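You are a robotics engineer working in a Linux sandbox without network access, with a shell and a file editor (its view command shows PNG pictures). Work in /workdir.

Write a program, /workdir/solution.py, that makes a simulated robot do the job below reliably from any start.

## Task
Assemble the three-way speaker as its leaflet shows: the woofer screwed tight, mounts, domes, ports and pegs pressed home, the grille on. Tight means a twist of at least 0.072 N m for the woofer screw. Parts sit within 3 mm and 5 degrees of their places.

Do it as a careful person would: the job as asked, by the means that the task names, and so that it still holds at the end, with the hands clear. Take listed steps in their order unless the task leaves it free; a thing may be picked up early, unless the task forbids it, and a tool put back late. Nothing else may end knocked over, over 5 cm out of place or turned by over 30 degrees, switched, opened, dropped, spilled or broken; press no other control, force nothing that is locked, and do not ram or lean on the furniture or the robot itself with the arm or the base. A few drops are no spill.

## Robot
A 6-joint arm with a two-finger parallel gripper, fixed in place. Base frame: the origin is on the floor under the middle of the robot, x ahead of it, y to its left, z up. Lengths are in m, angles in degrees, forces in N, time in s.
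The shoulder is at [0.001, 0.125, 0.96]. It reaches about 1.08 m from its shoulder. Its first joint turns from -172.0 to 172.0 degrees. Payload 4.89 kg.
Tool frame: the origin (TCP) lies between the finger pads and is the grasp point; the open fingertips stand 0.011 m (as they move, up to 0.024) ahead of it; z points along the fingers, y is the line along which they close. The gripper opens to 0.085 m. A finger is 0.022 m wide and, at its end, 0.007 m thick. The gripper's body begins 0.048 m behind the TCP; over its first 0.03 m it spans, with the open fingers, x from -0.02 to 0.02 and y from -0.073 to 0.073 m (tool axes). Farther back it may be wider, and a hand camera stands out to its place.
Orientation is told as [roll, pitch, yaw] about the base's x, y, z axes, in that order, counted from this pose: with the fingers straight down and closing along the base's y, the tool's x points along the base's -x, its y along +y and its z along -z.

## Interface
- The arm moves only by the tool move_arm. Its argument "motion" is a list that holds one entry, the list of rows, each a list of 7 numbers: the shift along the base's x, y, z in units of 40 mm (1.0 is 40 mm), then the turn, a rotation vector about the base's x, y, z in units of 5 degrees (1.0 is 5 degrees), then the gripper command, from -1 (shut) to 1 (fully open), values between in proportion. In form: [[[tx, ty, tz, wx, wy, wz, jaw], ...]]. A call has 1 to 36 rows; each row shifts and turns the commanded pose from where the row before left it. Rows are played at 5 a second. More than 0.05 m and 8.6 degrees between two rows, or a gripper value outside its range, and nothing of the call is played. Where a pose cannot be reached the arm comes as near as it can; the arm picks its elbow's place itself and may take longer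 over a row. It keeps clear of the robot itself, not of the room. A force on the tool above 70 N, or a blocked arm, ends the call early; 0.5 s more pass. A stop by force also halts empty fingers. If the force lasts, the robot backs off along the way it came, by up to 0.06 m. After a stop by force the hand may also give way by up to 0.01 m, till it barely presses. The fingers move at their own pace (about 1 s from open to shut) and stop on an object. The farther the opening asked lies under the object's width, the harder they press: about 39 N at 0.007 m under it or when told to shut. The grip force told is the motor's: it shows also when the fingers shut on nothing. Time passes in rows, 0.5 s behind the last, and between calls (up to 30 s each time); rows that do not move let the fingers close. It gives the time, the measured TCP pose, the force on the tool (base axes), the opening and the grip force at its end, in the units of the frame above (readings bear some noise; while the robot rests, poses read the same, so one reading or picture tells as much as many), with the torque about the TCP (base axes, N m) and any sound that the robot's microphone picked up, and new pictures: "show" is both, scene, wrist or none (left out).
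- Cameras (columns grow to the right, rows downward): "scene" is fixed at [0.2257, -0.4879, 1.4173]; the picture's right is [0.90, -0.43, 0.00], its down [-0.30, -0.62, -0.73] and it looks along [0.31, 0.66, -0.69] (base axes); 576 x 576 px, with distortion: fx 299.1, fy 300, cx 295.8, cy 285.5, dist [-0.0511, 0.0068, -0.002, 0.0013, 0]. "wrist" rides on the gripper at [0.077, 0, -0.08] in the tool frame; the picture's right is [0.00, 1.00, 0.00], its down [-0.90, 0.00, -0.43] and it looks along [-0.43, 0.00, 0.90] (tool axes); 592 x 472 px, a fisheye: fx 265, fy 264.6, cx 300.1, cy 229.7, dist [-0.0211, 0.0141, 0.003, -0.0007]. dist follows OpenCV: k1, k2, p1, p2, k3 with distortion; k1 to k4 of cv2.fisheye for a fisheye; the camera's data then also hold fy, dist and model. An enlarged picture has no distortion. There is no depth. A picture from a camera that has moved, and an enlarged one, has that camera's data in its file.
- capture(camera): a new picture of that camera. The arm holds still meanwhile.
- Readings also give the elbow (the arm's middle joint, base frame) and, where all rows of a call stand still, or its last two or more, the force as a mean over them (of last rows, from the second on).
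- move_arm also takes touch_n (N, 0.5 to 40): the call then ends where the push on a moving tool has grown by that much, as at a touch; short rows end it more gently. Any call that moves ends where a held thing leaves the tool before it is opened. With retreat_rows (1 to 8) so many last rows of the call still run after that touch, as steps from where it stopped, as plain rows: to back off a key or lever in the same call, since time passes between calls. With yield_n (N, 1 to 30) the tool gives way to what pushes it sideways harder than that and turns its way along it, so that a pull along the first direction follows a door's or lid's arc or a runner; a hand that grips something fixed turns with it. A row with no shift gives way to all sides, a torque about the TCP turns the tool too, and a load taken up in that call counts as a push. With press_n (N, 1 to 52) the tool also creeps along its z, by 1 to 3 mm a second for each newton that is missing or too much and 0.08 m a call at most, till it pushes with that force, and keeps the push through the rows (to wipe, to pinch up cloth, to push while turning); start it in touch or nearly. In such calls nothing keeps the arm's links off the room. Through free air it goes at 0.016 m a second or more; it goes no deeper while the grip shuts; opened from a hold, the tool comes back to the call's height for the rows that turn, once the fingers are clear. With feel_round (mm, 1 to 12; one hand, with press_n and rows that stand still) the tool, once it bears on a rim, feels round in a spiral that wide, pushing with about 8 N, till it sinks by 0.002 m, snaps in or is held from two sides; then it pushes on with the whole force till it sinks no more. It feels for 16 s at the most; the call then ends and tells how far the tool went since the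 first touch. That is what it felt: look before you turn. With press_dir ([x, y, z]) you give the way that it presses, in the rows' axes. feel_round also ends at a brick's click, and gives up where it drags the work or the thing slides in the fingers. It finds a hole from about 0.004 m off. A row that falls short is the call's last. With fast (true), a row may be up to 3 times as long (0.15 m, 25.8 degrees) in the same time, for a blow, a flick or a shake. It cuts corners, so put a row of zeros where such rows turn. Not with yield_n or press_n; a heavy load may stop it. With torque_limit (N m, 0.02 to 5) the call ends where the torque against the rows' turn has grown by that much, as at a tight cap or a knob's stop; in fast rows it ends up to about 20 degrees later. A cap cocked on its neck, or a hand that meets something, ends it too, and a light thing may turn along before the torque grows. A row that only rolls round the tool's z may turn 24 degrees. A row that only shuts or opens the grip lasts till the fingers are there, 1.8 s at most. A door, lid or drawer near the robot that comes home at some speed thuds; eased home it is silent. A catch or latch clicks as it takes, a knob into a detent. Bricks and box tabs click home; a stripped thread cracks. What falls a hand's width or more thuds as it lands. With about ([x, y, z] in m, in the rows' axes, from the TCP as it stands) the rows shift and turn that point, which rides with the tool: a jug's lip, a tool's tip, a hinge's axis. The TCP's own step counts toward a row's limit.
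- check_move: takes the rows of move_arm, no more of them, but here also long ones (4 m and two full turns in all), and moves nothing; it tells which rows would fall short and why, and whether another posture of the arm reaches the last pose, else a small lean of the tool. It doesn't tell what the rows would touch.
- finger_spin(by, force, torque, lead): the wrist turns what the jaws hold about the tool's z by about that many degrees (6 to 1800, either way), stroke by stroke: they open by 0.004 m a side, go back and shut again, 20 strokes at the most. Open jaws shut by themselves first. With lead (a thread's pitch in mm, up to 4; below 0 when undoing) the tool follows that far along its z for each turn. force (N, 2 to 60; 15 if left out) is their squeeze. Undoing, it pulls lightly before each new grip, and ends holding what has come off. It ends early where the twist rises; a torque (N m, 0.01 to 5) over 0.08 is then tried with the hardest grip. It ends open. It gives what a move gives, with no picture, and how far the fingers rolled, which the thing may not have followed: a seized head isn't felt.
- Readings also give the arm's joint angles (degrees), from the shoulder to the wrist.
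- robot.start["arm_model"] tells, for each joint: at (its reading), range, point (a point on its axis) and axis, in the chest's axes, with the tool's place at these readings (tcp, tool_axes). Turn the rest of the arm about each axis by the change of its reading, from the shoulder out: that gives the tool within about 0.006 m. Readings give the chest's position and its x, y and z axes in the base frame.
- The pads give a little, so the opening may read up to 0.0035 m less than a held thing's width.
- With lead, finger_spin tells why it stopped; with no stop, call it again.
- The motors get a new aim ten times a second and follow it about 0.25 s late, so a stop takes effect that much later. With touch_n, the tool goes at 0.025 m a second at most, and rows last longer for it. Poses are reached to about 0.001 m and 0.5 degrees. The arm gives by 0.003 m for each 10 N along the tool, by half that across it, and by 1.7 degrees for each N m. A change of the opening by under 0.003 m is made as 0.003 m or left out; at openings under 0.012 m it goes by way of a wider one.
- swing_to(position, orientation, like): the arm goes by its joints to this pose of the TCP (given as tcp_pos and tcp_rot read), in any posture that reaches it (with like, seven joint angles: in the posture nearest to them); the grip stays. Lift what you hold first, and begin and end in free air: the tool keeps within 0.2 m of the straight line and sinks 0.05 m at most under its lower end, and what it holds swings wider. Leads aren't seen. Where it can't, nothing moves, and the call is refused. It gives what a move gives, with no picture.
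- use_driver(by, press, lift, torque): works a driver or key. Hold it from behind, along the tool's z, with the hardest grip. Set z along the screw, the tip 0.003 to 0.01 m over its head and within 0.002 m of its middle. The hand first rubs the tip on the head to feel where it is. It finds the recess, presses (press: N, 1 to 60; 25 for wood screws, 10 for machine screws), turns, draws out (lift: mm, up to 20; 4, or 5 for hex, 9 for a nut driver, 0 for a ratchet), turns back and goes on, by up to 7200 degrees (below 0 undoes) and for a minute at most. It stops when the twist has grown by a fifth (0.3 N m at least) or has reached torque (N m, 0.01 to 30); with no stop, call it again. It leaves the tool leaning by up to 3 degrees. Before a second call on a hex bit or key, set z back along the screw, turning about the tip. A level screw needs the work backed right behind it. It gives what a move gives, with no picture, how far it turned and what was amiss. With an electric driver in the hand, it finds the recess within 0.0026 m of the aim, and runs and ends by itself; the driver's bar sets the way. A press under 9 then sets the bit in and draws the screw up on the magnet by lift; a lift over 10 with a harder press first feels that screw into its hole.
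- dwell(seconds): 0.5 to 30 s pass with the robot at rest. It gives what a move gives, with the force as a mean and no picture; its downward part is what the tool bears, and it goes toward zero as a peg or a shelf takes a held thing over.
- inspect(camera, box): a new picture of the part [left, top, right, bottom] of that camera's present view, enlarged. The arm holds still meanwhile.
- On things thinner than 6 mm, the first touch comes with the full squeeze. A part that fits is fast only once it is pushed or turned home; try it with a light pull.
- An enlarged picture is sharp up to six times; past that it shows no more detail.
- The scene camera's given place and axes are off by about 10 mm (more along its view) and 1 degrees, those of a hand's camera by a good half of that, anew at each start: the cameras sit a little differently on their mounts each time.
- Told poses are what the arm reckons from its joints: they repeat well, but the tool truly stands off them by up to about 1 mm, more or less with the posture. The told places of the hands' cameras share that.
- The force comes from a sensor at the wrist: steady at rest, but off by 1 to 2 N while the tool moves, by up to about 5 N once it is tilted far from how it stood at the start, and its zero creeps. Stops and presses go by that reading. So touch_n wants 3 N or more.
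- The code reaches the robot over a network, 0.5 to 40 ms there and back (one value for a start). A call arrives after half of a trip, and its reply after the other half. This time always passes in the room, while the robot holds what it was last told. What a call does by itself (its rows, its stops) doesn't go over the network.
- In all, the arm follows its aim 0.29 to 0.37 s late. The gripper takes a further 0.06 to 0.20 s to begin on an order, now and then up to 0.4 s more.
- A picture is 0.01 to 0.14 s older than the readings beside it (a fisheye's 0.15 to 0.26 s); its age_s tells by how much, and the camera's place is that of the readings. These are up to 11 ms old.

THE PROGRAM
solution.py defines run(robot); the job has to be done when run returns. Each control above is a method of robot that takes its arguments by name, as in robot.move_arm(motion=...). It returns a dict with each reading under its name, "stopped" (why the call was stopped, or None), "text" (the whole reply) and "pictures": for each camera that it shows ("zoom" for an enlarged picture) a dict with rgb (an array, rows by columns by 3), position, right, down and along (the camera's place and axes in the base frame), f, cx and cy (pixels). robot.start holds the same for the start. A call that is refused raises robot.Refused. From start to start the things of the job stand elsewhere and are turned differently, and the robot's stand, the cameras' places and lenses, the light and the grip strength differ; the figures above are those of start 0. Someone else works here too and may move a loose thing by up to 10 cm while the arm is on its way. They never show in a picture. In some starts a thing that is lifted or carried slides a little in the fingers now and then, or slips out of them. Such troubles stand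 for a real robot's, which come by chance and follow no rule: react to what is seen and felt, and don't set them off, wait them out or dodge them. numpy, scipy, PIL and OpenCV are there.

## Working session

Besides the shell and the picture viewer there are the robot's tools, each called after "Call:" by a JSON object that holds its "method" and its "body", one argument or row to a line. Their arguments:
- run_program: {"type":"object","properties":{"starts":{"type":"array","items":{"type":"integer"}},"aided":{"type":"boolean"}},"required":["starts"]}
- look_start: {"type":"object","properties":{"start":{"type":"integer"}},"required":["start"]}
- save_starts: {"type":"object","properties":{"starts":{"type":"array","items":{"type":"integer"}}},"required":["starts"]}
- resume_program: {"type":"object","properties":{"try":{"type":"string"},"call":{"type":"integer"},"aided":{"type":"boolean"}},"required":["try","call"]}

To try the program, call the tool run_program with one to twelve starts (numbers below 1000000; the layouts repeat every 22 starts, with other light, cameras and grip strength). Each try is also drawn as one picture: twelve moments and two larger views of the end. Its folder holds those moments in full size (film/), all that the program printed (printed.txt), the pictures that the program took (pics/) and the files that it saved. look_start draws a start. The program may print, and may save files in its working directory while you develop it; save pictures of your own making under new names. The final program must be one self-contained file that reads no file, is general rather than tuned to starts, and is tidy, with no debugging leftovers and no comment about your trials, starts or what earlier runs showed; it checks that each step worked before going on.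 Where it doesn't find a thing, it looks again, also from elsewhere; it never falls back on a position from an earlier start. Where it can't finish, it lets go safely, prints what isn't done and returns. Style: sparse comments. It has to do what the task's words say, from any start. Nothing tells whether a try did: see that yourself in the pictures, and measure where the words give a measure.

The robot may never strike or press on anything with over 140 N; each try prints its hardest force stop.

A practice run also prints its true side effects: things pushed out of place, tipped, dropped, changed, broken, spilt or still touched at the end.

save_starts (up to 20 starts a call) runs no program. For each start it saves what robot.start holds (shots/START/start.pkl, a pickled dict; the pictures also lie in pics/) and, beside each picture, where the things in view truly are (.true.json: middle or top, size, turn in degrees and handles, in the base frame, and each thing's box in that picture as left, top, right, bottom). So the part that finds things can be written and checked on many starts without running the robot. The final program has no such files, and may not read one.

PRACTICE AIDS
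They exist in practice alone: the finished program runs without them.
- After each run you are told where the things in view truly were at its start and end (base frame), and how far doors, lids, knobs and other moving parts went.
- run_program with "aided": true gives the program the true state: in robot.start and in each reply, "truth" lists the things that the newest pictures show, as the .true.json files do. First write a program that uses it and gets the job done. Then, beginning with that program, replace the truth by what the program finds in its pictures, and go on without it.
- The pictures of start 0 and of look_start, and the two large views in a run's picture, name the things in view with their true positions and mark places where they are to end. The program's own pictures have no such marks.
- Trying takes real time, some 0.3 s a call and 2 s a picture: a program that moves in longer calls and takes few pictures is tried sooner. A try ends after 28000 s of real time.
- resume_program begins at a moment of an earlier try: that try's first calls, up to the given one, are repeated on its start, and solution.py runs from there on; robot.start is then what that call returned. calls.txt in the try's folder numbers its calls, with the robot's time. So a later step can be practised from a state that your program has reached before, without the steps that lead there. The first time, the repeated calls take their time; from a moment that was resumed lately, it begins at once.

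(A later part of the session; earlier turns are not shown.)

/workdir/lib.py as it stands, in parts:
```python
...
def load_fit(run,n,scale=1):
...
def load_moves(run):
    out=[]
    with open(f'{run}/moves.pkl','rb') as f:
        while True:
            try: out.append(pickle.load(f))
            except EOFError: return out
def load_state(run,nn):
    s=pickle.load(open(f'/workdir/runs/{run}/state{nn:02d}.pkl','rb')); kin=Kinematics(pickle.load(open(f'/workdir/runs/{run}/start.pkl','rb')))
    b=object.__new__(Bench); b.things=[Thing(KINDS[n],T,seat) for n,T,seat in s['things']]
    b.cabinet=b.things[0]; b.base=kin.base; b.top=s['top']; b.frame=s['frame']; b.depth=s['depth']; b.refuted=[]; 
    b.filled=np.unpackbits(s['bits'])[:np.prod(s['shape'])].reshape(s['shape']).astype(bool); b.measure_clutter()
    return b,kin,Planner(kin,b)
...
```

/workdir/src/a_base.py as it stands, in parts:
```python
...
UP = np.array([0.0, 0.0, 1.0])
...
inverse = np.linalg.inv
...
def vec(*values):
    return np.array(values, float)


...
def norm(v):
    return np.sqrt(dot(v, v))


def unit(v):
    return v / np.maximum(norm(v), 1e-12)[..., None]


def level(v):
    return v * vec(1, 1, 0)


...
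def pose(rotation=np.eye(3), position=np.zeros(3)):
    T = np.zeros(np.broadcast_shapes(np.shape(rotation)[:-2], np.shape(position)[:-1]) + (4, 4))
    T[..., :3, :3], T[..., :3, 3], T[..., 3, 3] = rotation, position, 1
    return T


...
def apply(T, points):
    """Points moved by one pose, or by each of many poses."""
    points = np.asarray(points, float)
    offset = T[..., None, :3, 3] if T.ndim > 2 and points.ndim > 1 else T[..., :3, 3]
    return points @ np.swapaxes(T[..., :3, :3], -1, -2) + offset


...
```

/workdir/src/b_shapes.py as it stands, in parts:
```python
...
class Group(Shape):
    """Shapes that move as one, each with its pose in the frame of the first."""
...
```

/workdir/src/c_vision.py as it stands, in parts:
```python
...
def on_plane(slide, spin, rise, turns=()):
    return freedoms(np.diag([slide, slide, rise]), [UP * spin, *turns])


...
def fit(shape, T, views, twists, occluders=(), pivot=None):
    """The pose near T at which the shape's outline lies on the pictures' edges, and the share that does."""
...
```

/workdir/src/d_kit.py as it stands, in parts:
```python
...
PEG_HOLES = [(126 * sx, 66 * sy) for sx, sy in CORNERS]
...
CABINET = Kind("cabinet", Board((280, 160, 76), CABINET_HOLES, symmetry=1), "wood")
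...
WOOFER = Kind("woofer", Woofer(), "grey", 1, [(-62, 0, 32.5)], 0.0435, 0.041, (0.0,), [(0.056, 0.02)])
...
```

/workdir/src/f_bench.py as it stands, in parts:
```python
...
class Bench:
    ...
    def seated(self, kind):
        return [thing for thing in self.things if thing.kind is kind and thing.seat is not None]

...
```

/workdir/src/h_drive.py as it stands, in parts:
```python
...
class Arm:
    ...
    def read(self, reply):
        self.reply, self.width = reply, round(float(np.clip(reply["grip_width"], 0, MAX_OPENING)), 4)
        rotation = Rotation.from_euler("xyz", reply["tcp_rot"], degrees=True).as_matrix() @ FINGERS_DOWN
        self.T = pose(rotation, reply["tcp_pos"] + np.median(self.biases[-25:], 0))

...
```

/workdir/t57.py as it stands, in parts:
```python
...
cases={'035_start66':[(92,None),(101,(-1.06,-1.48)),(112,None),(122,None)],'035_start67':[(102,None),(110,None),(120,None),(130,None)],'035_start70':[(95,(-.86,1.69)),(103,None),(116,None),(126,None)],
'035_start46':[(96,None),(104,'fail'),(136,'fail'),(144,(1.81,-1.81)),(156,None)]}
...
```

View /workdir/v/a.png

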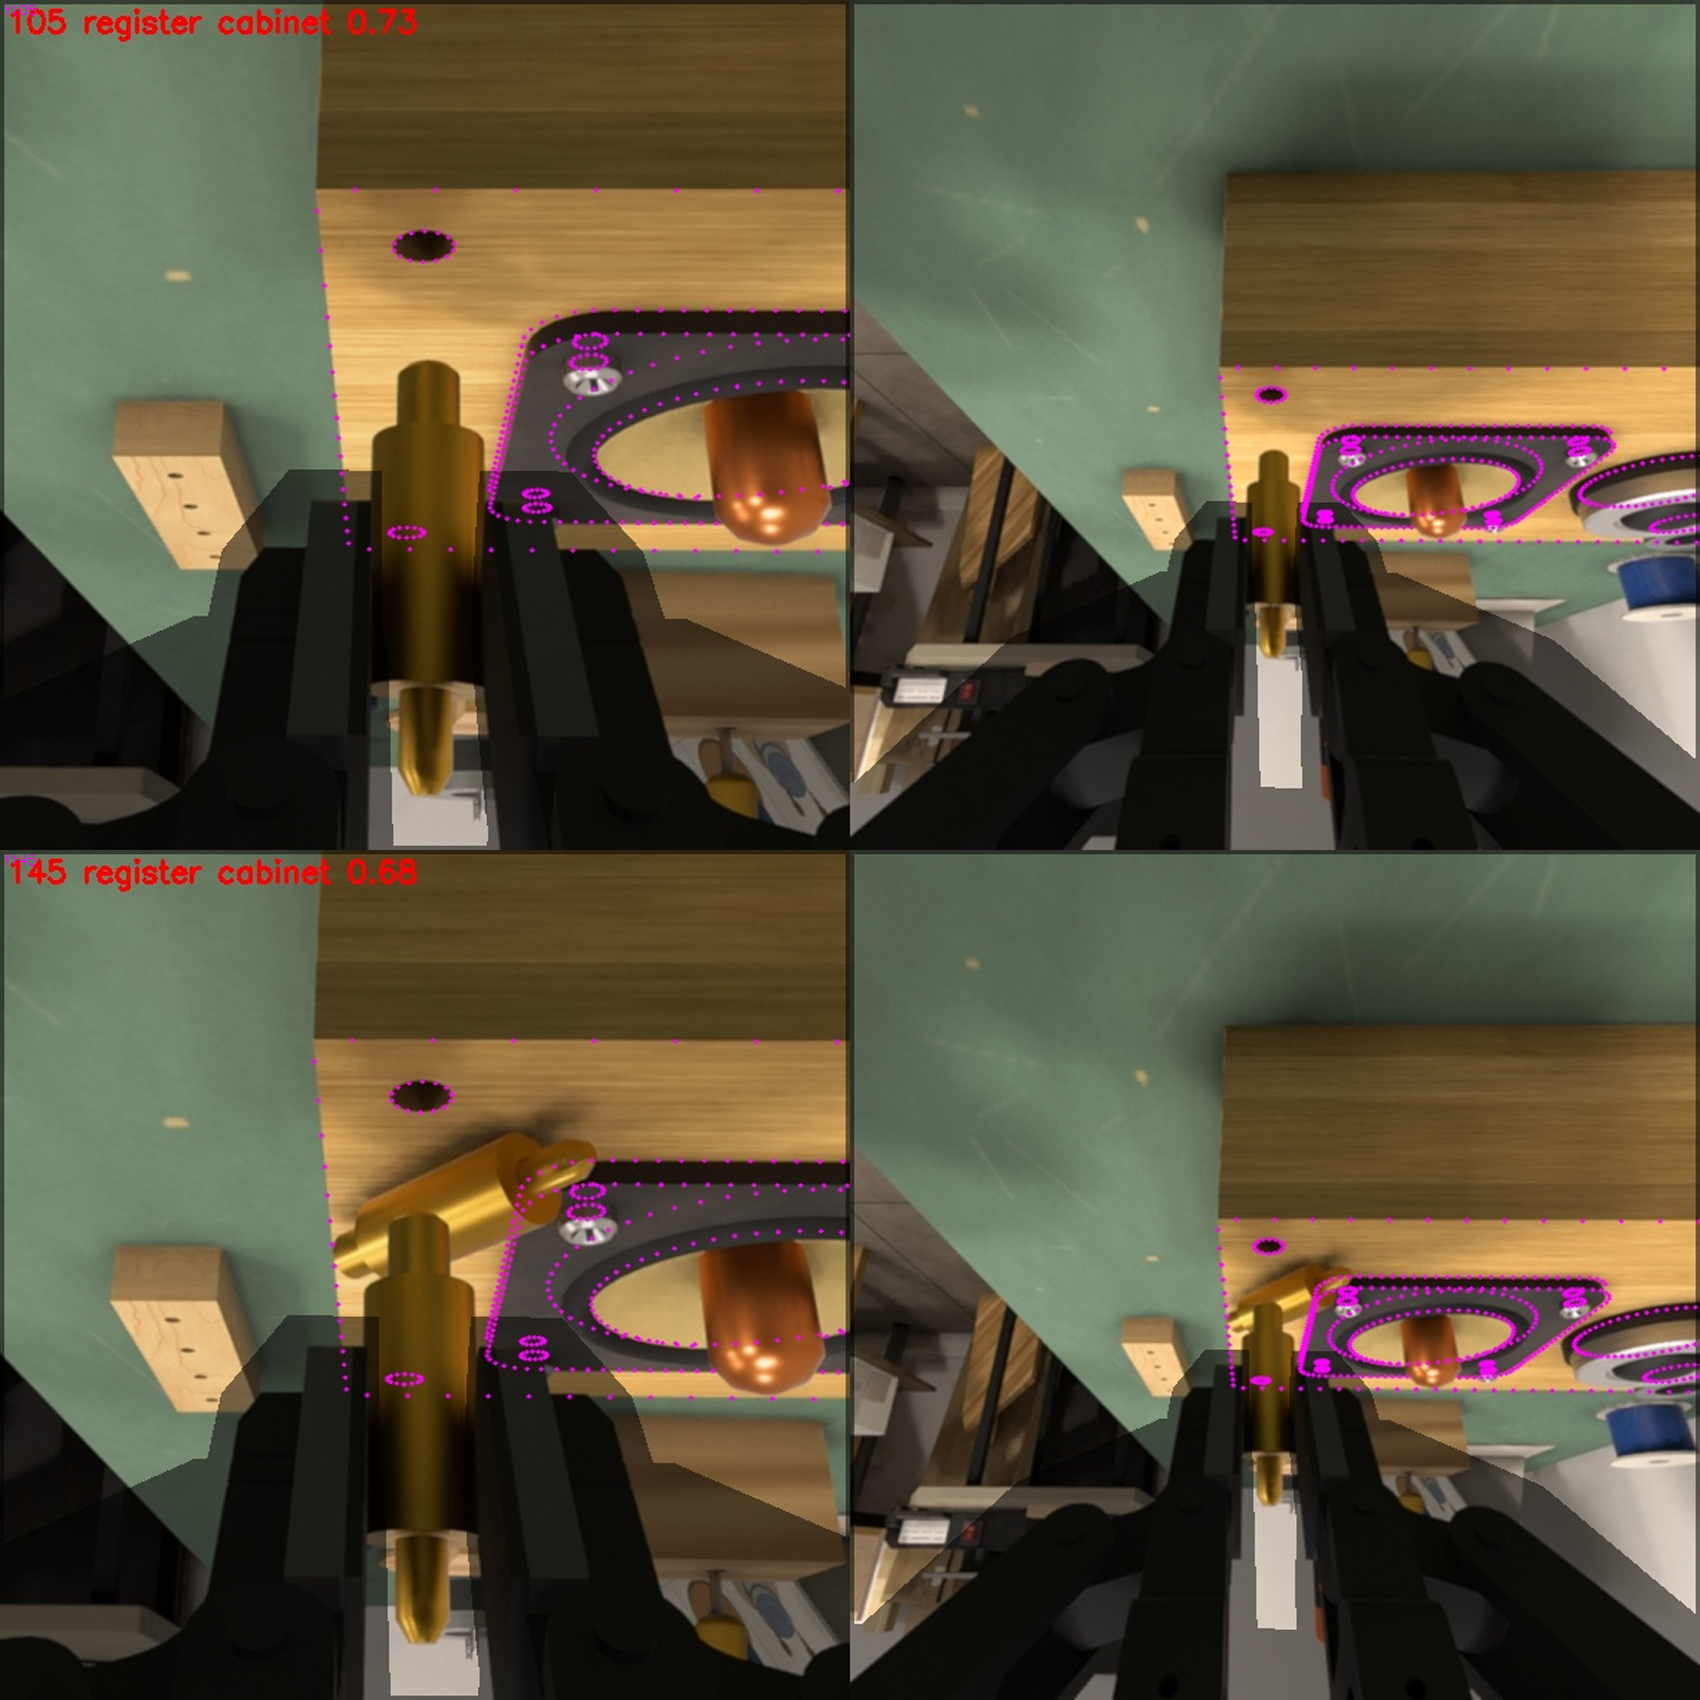

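```bash
cd /workdir && cat > t58.py <<'E'
exec(open('t57.py').read().split("for run,L_")[0])
for run,L_ in cases.items():
  for n,felt in L_:
    d,b,t,views=load_fit('runs/'+run,n)
    tool=d['tool']; ray=unit(apply(d['T'],UP*.0)-views[0].eye); u=unit(level(ray)); v=np.cross(UP,u); F=np.array([u,v,UP])
    C0=b.cabinet.T; w=b.seated(WOOFER)[0]; group=Group([(CABINET.shape,pose()),(w.kind.shape,inverse(C0)@w.T)])
    hole=min((vec(x,y,76)/1000 for x,y in PEG_HOLES),key=lambda h:norm(apply(C0,h)-d['T'][:3,3]))
    t.T=d['T']; covers=[x for x in b.things if x.seat is not None or x is t]
    C1,q1=fit(group,C0,views,on_plane(.001,.005,.0007),covers)
    C2,q2=fit(CABINET.shape,C0,views,on_plane(.001,.005,.0007),covers)
    C3,q3=fit(CABINET.shape,C2,views,on_plane(.003,.01,.003),covers)
    W,q4=fit(w.kind.shape,w.T,views,on_plane(.001,.01,.0001),[c for c in covers if c is not w])
    print(run[-2:],n,'| hole reg',F@(apply(C1,hole)-apply(C0,hole))*1000,'bare',F@(apply(C2,hole)-apply(C1,hole))*1000,'free',F@(apply(C3,hole)-apply(C1,hole))*1000,'%.2f %.2f'%(q1,q2),'z',round(C1[2,3]*1000,1),'woofer',(inverse(C0)@w.T)[:3,3]*1000,'felt',felt if felt in (None,'fail') else F[:2,:2]@vec(*felt))
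E
OMP_NUM_THREADS=1 python3 t58.py
```

```text
66 92 | hole reg [0.37 0.23 0.19] bare [0. 0. 0.] free [ 0.03  0.01 -0.01] 0.98 0.98 z 718.2 woofer [-61.8   -0.04  32.01] felt None
66 101 | hole reg [ 0.48 -0.46  0.86] bare [ 0.03 -0.05 -0.12] free [-0.18 -0.05  0.02] 0.90 1.00 z 719.3 woofer [-61.8   -0.04  32.01] felt [ 1.45 -1.1 ]
66 112 | hole reg [ 0.35 -0.05  0.24] bare [-0.16 -0.24 -0.02] free [-0.14 -0.25 -0.04] 0.78 0.98 z 719.2 woofer [-61.8   -0.04  32.01] felt None
66 122 | hole reg [-0.2  -0.68 -0.05] bare [0. 0. 0.] free [ 0.02 -0.02 -0.02] 1.00 1.00 z 718.3 woofer [-61.8   -0.04  32.01] felt None
67 102 | hole reg [-0.56  0.41  0.26] bare [ 0.25  0.04 -0.18] free [-0.06  0.03  0.01] 0.81 0.96 z 719.0 woofer [-61.86   0.11  31.8 ] felt None
67 110 | hole reg [ 0.39 -0.07 -0.14] bare [-0.4  -0.43  0.03] free [-0.25 -0.45 -0.07] 0.92 0.93 z 718.7 woofer [-61.86   0.11  31.8 ] felt None
67 120 | hole reg [ 0.57 -0.07 -0.36] bare [-0.95 -0.1   0.2 ] free [-1.35 -0.1   0.43] 1.00 1.00 z 718.5 woofer [-61.86   0.11  31.8 ] felt None
67 130 | hole reg [-0.57 -0.63 -0.02] bare [ 0.13 -0.01 -0.09] free [ 0.12 -0.02 -0.13] 0.89 0.98 z 719.0 woofer [-61.86   0.11  31.8 ] felt None
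70 95 | hole reg [ 0.55 -0.34 -0.15] bare [-0.04 -0.    0.23] free [-0.05  0.04  0.49] 0.95 0.90 z 719.1 woofer [-62.64   0.02  32.15] felt [-1.85  0.41]
70 103 | hole reg [ 0.42  0.18 -0.32] bare [-0.06  0.01  0.03] free [ 0.74 -0.03 -0.44] 0.93 0.98 z 718.9 woofer [-62.64   0.02  32.15] felt None
70 116 | hole reg [ 0.45 -0.02 -0.06] bare [-0.4   0.1   0.17] free [-0.79  0.14  0.38] 0.99 1.00 z 718.4 woofer [-62.64   0.02  32.15] felt None
70 126 | hole reg [-0.7  -0.26  0.31] bare [ 0.29  0.03 -0.18] free [-0.4  -0.02  0.22] 0.91 0.97 z 718.9 woofer [-62.64   0.02  32.15] felt None
46 96 | hole reg [-0.91 -0.4  -0.19] bare [0. 0. 0.] free [-1.2  -0.03  0.69] 0.81 0.81 z 719.5 woofer [-61.93  -0.19  31.74] felt None
46 104 | hole reg [-0.5   0.54 -0.01] bare [-0.06 -0.03 -0.14] free [-0.4  -0.02  0.06] 0.73 0.99 z 720.1 woofer [-61.93  -0.19  31.74] felt fail
46 136 | hole reg [-0.83 -0.26 -0.2 ] bare [ 0.42 -0.06 -0.26] free [ 0.46 -0.08 -0.29] 0.62 0.91 z 720.0 woofer [-61.93  -0.19  31.74] felt fail
46 144 | hole reg [-0.84 -0.01  0.25] bare [ 0.09 -0.09 -0.25] free [-0.27 -0.06 -0.05] 0.68 0.98 z 720.1 woofer [-61.93  -0.19  31.74] felt [ 2.56 -0.07]
46 156 | hole reg [-0.14  0.22 -0.51] bare [-0.27  0.06  0.1 ] free [-0.25  0.1   0.07] 1.00 1.00 z 720.0 woofer [-61.93  -0.19  31.74] felt None
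```

```bash
cd /workdir && awk '$1>=1558 && $1<=1760' runs/035_start46/log.txt | cut -c1-7,14-200 | grep -v cand | head -50; echo; grep -B6 -A12 "left the tool" runs/035_start46/log.txt | awk '$1<400' | cut -c1-7,14-200 | grep -v cand | head -60
```

```text
1558.9 peg after snap
1558.9    #161 register cabinet q 0.78 d [-0.02  0.14  0.15] rot [ 0.    0.   -0.04]
1558.9    #162 sight peg q 0.91 d [-0.11 -0.33 -0.19] rot [ 0.45 -0.52 -0.  ] rise -0.2 astray 0.52 tilt [0.39 0.07]
1558.9 checkpoint 2 cpu 180 MB 745
1558.9 ===== peg 4 home

 173.2    #12 sight screw q 0.84 d [0.11 0.16 0.14] rot [-2.07  0.46 -0.  ] rise 4.65 astray 0.23 tilt [1.81 1.11]
 173.2 checkpoint 18 cpu 94 MB 564
 173.2 ===== screw 2 set in
 173.2 plan screw direct False cost 1.13/5.25 grasp 0.55 w 9/20 lean 0>0 r 0.91>0.85 z 723.0
 178.4    #13 examine screw q 0.4 d [ 0.67  0.64 -0.  ] rot [-0.    0.   -0.49]
 184.3 grip screw width 0.0088 miss [-0.35 -0.18  0.15] left 0 air 0.1979
 191.1    move {'touch_n': 4} | stopped in row 3: the held thing left the tool |  F [-0.1, 0.4, 0.1] err [-0.46  0.36  9.92]
 193.8 plan screw direct True cost 0.97/4.61 grasp 0.85 w 9/20 lean 15>68 r 0.85>0.61 z 794.5
 196.4    #14 examine screw q 0.39 d [-10.82   5.35   0.  ] rot [  0.     0.   -18.76]
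 196.4 plan screw direct False cost 0.60/4.92 grasp 0.55 w 9/20 lean 0>0 r 0.84>0.87 z 723.0
 199.5    #15 examine screw q 0.4 d [-0.37  1.36  0.  ] rot [-0.    0.    0.58]
 205.2 grip screw width 0.0088 miss [-0.09 -0.39 -0.39] left 0 air 1.379
 214.1 plan screw direct True cost 0.97/4.61 grasp 0.85 w 9/20 lean 15>68 r 0.87>0.61 z 794.5
 216.1    #16 examine screw q 0.45 d [ 0.86 -0.33 -0.  ] rot [ 0.   -0.   -0.79]
 220.4    move {'touch_n': 4} | stopped in row 10: touch |  F [0.1, 0.6, 0.7] err [0.24 0.14 1.39]
 221.8 grip screw width 0.0088 miss [-0.18  0.11  0.29] left 1.39 air 0.2382
 224.8    move {} | stopped in row 6: the held thing left the tool | thud F [0.0, 0.6, 0.3] err [230.96 -47.08  42.29]
 226.0 plan screw direct False cost 0.90/5.16 grasp 0.80 w 9/20 lean 0>0 r 0.63>0.69 z 723.0
 229.8    #17 examine screw q 0.39 d [ 0.31  1.09 -0.  ] rot [ 0.    0.   -2.34]
 234.1    move {'touch_n': 4} | stopped in row 10: touch |  F [0.2, 0.6, 0.8] err [ 0.42 -0.13  1.45]
 235.3 grip screw width 0.0088 miss [-0.35  0.26  0.23] left 1.451 air 0.2322
 244.6    move {'touch_n': 4} | stopped in row 9: touch |  F [0.3, 0.5, 0.5] err [-0.07 -0.11  1.3 ]
 247.2 plan screw direct True cost 0.95/4.63 grasp 0.85 w 9/20 lean 15>68 r 0.69>0.61 z 794.5
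 250.0    #18 examine screw q 0.47 d [-0.23 -1.48 -0.  ] rot [ 0.   -0.    0.53]
 254.5    move {'touch_n': 4} | stopped in row 10: touch |  F [0.2, 0.8, 0.4] err [-0.25 -0.01  1.4 ]
 255.7 grip screw width 0.0088 miss [0.23 0.18 0.19] left 1.403 air 0.2382
 262.6    #19 regauge screw q 0.67 d [ 0.37 -0.34  0.18] rot [ 0.02 -0.36  0.  ]
 262.6    #20 regauge screw q 0.68 d [ 0.41 -0.11  0.14] rot [ 1.26 -0.45 -0.01]
 262.6    #21 regauge screw q 0.62 d [0.44 0.57 0.04] rot [ 5.16 -0.46 -0.05]
--
--
```

```bash
cd /workdir && awk '$1>=1450 && $1<=1520' runs/035_start46/log.txt | cut -c1-7,14-200 | grep -v cand | head -50; python3 - <<'E'
from lib import *
b,kin,P=load_state('035_start46',3)
M=load_moves('runs/035_start46')
print('depth',b.depth)
for m in M:
    if m['stop'] and 'left the tool' in m['stop'] and m['w']<0.2 and (m['t']<400 or 1470<m['t']<1515):
        print(m['t'],m['stop'][:60],'now',apply(inverse(b.frame),m['T'][:3,3]),m['w'])
        if m['t']>1500: print(apply(inverse(b.frame),m['chain'][:,:3,3]).round(3))
E
for r in runs/03[015]*; do echo $r $(grep -c "left the tool" $r/printed.txt); done
```

```text
1450.4 peg after snap
1450.4    #149 register cabinet q 0.66 d [ 0.42 -0.03 -0.14] rot [0.   0.   0.05]
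1450.4    #150 sight peg q 0.81 d [ 0.09 -0.24 -0.18] rot [-0.6  -1.16  0.  ] rise -0.18 astray 0.93 tilt [-0.72  0.03]
1450.4 checkpoint 3 cpu 155 MB 745
1450.4 ===== peg 3 home
1452.5    #151 examine peg q 0.82 d [-0.02 -0.27  0.45] rot [0.45 0.02 0.34]
1452.5 plan peg direct False cost 1.45/3.06 grasp 0.80 w 51/62 lean 0>0 r 0.58>0.76 z 727.6
1467.3    #152 examine peg q 0.79 d [ 0.33  0.38 -0.55] rot [1.22 0.06 0.54]
1473.7 grip peg width 0.0508 miss [-0.65 -0.07 -0.2 ] left 0 air 80.09
1474.8    move {} | stopped in row 4: the held thing left the tool |  F [0.7, 0.4, 0.4] err [-0.01  0.01  0.65]
1482.9    #153 examine peg q 0.84 d [-0.14  0.8  -0.45] rot [0.49 0.03 0.26]
1482.9 plan peg direct False cost 1.55/3.11 grasp 0.95 w 51/62 lean 0>0 r 0.58>0.76 z 727.6
1497.1    #154 examine peg q 0.84 d [ 0.02 -0.42  0.62] rot [-0.37 -0.03 -0.05]
1503.4 grip peg width 0.0508 miss [-0.29  0.03 -0.08] left 0 air 82.61
1510.7    move {} | stopped in row 27: the held thing left the tool |  F [0.0, -0.3, 0.7] err [ 0.24 -0.64  0.5 ]
1516.0 plan peg direct True cost 2.23/2.77 grasp 1.10 w 14/25 lean 53>37 r 0.76>0.64 z 789.5
depth 0.6993008256956299
191.1 stopped in row 3: the held thing left the tool; the commande now [0.1756 0.3455 0.0327] 0.0
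224.8 stopped in row 6: the held thing left the tool; the commande now [0.1752 0.3249 0.1651] 0.0
1474.8 stopped in row 4: the held thing left the tool; the commande now [-0.0412  0.1821  0.1592] 0.0368
1510.7 stopped in row 27: the held thing left the tool; the command now [0.2004 0.2259 0.0555] 0.0116
[[-0.05   0.182  0.16 ]
 [-0.039  0.186  0.159]
 [-0.029  0.19   0.158]
 [-0.018  0.194  0.156]
 [-0.007  0.198  0.154]
 [ 0.004  0.201  0.153]
 [ 0.015  0.205  0.151]
 [ 0.026  0.208  0.149]
 [ 0.036  0.211  0.147]
 [ 0.047  0.213  0.144]
 [ 0.058  0.216  0.142]
 [ 0.069  0.218  0.139]
 [ 0.08   0.22   0.137]
 [ 0.091  0.221  0.134]
 [ 0.102  0.223  0.131]
 [ 0.113  0.224  0.128]
 [ 0.124  0.225  0.125]
 [ 0.135  0.226  0.121]
 [ 0.146  0.227  0.118]
 [ 0.157  0.227  0.114]
 [ 0.168  0.227  0.111]
 [ 0.178  0.227  0.107]
 [ 0.189  0.227  0.103]
 [ 0.2    0.226  0.099]
 [ 0.2    0.226  0.099]
 [ 0.2    0.226  0.055]
 [ 0.2    0.226  0.055]
 [ 0.2    0.226  0.055]
 [ 0.2    0.226  0.055]
 [ 0.2    0.226  0.055]]
runs/030_start22 0
runs/030_start23 0
runs/030_start26 6
runs/030_start36 6
runs/031_start24 0
runs/031_start38 0
runs/031_start39 0
runs/031_start44 2
runs/031_start45 0
runs/031_start48 0
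runs/035_start46 3
runs/035_start60 0
runs/035_start61 0
runs/035_start66 0
runs/035_start67 0
runs/035_start70 0
```

```bash
cd /workdir && for r in 035_start67 035_start70; do python3 - $r <<'E'
import sys,re
L=open(f'runs/{sys.argv[1]}/log.txt').read().split('=====')
for s in L:
    if s.count('tighten: sweep')>1:
        for l in s.splitlines():
            if 'move' not in l and 'register' not in l: print(re.sub(' +',' ',l[:7]+l[13:])[:170])
E
done
```

```text
 screw t
 576.0 #49 sight screw q 0.69 d [ 0.05 -0.31 -0.7 ] rot [0.26 0.61 0. ] rise 3.86 astray 0.23 tilt [0.38 0.3 ]
 576.0 tighten: sweep 337.5 lean 0
 580.9 floor [-0.1 0.24 -0.6 ] [-0.6, -0.8, 3.4]
 582.2 #51 sight screw q 0.73 d [-0.15 -0.16 1.87] rot [0.33 0.07 0. ] rise 3.87 astray 0.23 tilt [-0.27 0.19]
 584.2 #53 sight screw q 0.69 d [-0.06 -0.08 -0.16] rot [-0.44 0.19 0. ] rise 3.7 astray 0.31 tilt [-0.11 -0.26]
 584.2 tighten: sweep 337.5 lean 0
 589.2 floor [-0.4 0.02 -0.87] [-0.5, -0.1, 1.1]
 595.5 stroke 337 of 338 0.07 None 0.0089 clear 0.4 M [0.05, -0.08, -0.01] F [2.7, -0.3, -1.7] None
 609.5 stroke 337 of 338 0.07 None 0.0089 clear 0.4 M [0.07, -0.13, 0.01] F [-1.6, -1.1, -1.1] None
 620.2 stroke 337 of 338 0.07 None 0.0092 clear 0 M [0.08, -0.09, 0.02] F [-0.5, -0.8, 0.4] None
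 630.1 stroke 337 of 338 0.07 None 0.0089 clear 0.7 M [-0.02, -0.11, -0.01] F [-1.3, 0.6, 0.3] None
 644.3 stroke 337 of 338 0.07 None 0.0089 clear 0.2 M [0.04, -0.01, 0.01] F [-0.6, -0.6, 0.1] None
 656.4 stroke 337 of 338 0.07 None 0.0089 clear 0.4 M [0.05, -0.07, 0.0] F [-0.8, -0.6, 0.3] None
 666.2 stroke 157 of 338 0.07 stopped in row 10: the torque grew by th 0.0089 clear 1 M [0.04, -0.06, 0.01] F [-1.0, -0.5, 0.2] None
 675.4 stroke 18 of 36 0.08 stopped in row 7: the torque grew by the 0.0089 clear 0.1 M [0.07, -0.06, -0.08] F [-0.5, -0.7, 0.4] None
 678.4 stroke 6 of 338 0.07 stopped in row 3: the torque grew by the 0.0089 clear 1.1 M [-0.01, 0.0, -0.09] F [-0.5, 0.0, 0.1] None
 685.2 stroke 7 of 36 0.08 stopped in row 4: the torque grew by the 0.0089 clear 1.2 M [0.04, 0.01, -0.07] F [-0.7, -0.2, 0.4] None
 690.1 stroke 16 of 36 0.115 stopped in row 6: the torque grew by the 0.0089 clear 0.2 M [0.03, -0.08, -0.05] F [-0.3, -0.2, 0.7] None
 694.5 stroke 11 of 36 0.08 stopped in row 5: the torque grew by the 0.0089 clear 0.3 M [0.01, -0.06, -0.05] F [-0.3, 0.1, 0.1] None
 697.7 #55 sight screw q 0.68 d [ 0.02 -0.35 -0.92] rot [0.68 0.01 0. ] rise -0.92 astray 0.43 tilt [-0.47 0.49]
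 697.7 checkpoint 12 cpu 88 MB 595
 697.7 
 screw t
 667.4 #49 sight screw q 0.75 d [ 0. -0.18 -0.1 ] rot [ 0.36 0.66 -0. ] rise 4.54 astray 0.08 tilt [ 0.82 -0.69]
 667.4 tighten: sweep 165 lean 6
 672.2 floor [-0.01 0.29 0.25] [-0.2, 0.2, 1.6]
 676.4 stroke 165 of 165 0.07 None 0.0089 clear 0.6 M [0.02, -0.02, -0.03] F [2.6, 3.7, 0.0] None
 682.1 stroke 165 of 165 0.07 None 0.0089 clear 0.6 M [0.04, 0.04, 0.0] F [-1.2, 3.2, 0.5] None
 691.8 stroke 165 of 165 0.07 None 0.0089 clear 0.1 M [-0.03, 0.12, -0.01] F [-1.9, 2.6, 0.2] None
 701.3 stroke 133 of 165 0.07 stopped in row 9: the torque grew by the 0.0089 clear 0.1 M [-0.1, 0.04, 0.04] F [0.4, 1.1, 0.9] None
 706.7 stroke 162 of 165 0.07 None 0.0089 clear 0 M [-0.07, -0.01, -0.03] F [1.0, 2.4, 0.1] None
 712.4 stroke 162 of 165 0.07 None 0.0092 clear 1 M [-0.11, 0.03, 0.0] F [1.8, -1.6, 0.2] None
 720.9 stroke 165 of 165 0.07 None 0.0089 clear 0.5 M [-0.06, 0.01, -0.02] F [1.7, -1.3, 0.6] None
 726.6 stroke 165 of 165 0.07 None 0.0092 clear 0.6 M [-0.11, 0.12, 0.0] F [1.5, -2.2, 0.2] None
 733.2 stroke 165 of 165 0.07 None 0.0089 clear 0.2 M [-0.19, 0.07, 0.01] F [-0.8, -0.4, 0.0] None
 742.4 stroke 165 of 165 0.07 None 0.0089 clear 1.1 M [-0.03, 0.12, 0.0] F [0.9, -0.1, 0.1] None
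 748.1 stroke 165 of 165 0.07 None 0.0089 clear 0.9 M [-0.08, 0.14, 0.03] F [-2.6, -2.4, 0.3] None
 757.8 stroke 165 of 165 0.07 None 0.0089 clear 0.1 M [-0.07, 0.1, 0.02] F [-3.7, 0.2, 0.2] None
 766.1 stroke 165 of 165 0.07 None 0.0089 clear 0.3 M [-0.09, 0.11, 0.01] F [-2.8, -1.3, 0.8] None
 771.3 stroke 62 of 165 0.07 stopped in row 6: the torque grew by the 0.0089 clear 0.8 M [-0.04, 0.01, 0.03] F [0.5, 1.2, 0.5] None
 776.8 stroke 27 of 36 0.08 stopped in row 10: the torque grew by th 0.0089 clear 0.4 M [-0.07, -0.03, -0.07] F [0.5, 0.0, 1.1] None
 781.9 stroke 36 of 36 0.115 None 0.0089 clear 0.1 M [-0.03, -0.04, 0.03] F [-2.7, 1.4, 0.6] None
 787.8 stroke 35 of 36 0.08 None 0.0089 clear 0.3 M [-0.1, 0.04, 0.04] F [-4.7, -0.3, 0.4] None
 795.0 stroke 12 of 165 0.07 stopped in row 4: the torque grew by the 0.0089 clear 0.3 M [0.11, -0.03, -0.06] F [-3.0, -0.1, 0.7] None
 801.8 stroke 6 of 36 0.08 stopped in row 4: the torque grew by the 0.0089 clear 0.9 M [-0.02, -0.01, -0.07] F [-2.0, -0.2, 0.4] None
 807.2 stroke 36 of 36 0.115 None 0.0089 clear 0.1 M [-0.04, 0.01, 0.04] F [-2.1, 1.2, 0.9] None
 811.1 stroke 13 of 36 0.08 stopped in row 6: the torque grew by the 0.0089 clear 0.1 M [-0.04, -0.13, -0.08] F [-1.5, -0.1, 0.7] None
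 814.4 stroke 13 of 165 0.07 stopped in row 4: the torque grew by the 0.0089 clear 0.8 M [0.08, -0.1, 0.01] F [-0.2, 0.2, 1.1] None
 821.4 stroke 12 of 36 0.08 stopped in row 6: the torque grew by the 0.0089 clear 0 M [-0.08, -0.03, -0.07] F [-1.6, 0.2, 0.7] None
 824.9 stroke 39 of 165 0.07 stopped in row 5: the torque grew by the 0.0089 clear 0.1 M [0.06, -0.03, -0.03] F [-1.1, 0.2, 1.0] None
 828.3 stroke 19 of 165 0.07 stopped in row 4: the torque grew by the 0.0089 clear 0.6 M [-0.02, 0.02, -0.04] F [-2.4, 0.5, 0.5] None
 832.9 stroke 11 of 36 0.08 stopped in row 5: the torque grew by the 0.0089 clear 0.5 M [-0.03, -0.05, -0.06] F [-0.6, 0.2, 0.6] None
 841.7 stroke 36 of 36 0.115 None 0 clear 3.3 M [-0.16, -0.07, -0.02] F [-1.8, -1.6, 6.6] None
 849.9 stroke 13 of 36 0.08 stopped in row 5: the torque grew by the 0.0089 clear 0.1 M [-0.07, -0.08, -0.06] F [-0.8, 0.2, 3.0] None
 852.2 #51 sight screw q 0.77 d [-0.04 -0.15 -1.61] rot [-0.01 0.4 -0. ] rise 0.4 astray 0.15 tilt [-0.32 -0.24]
 854.4 #53 sight screw q 0.78 d [ 0.06 -0.05 0.08] rot [0.14 0.17 0. ] rise 0.48 astray 0.23 tilt [-0.53 -0.23]
 854.4 tighten: sweep 165 lean 6
 859.2 floor [-0.19 -0.33 0.22] [-0.3, 0.4, 1.8]
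 863.6 stroke 10 of 165 0.07 stopped in row 4: the torque grew by the 0.0089 clear 0.5 M [0.01, -0.08, -0.09] F [-2.1, -0.7, 0.7] None
 867.2 stroke 11 of 36 0.08 stopped in row 5: the torque grew by the 0.0089 clear 0.3 M [-0.02, -0.05, -0.05] F [0.3, 0.1, 1.0] None
 873.5 stroke 36 of 36 0.115 None 0.0089 clear 0.5 M [-0.06, -0.08, 0.04] F [0.6, 0.3, 0.7] None
 878.6 stroke 12 of 36 0.08 stopped in row 5: the torque grew by the 0.0089 clear 0.3 M [0.01, -0.07, -0.04] F [0.0, -0.5, 0.7] None
 881.0 #55 sight screw q 0.77 d [-0.03 -0.08 0.31] rot [ 0.02 0.24 -0. ] rise 0.31 astray 0.09 tilt [-0.21 -0.12]
 881.0 checkpoint 11 cpu 97 MB 709
 881.0 
```

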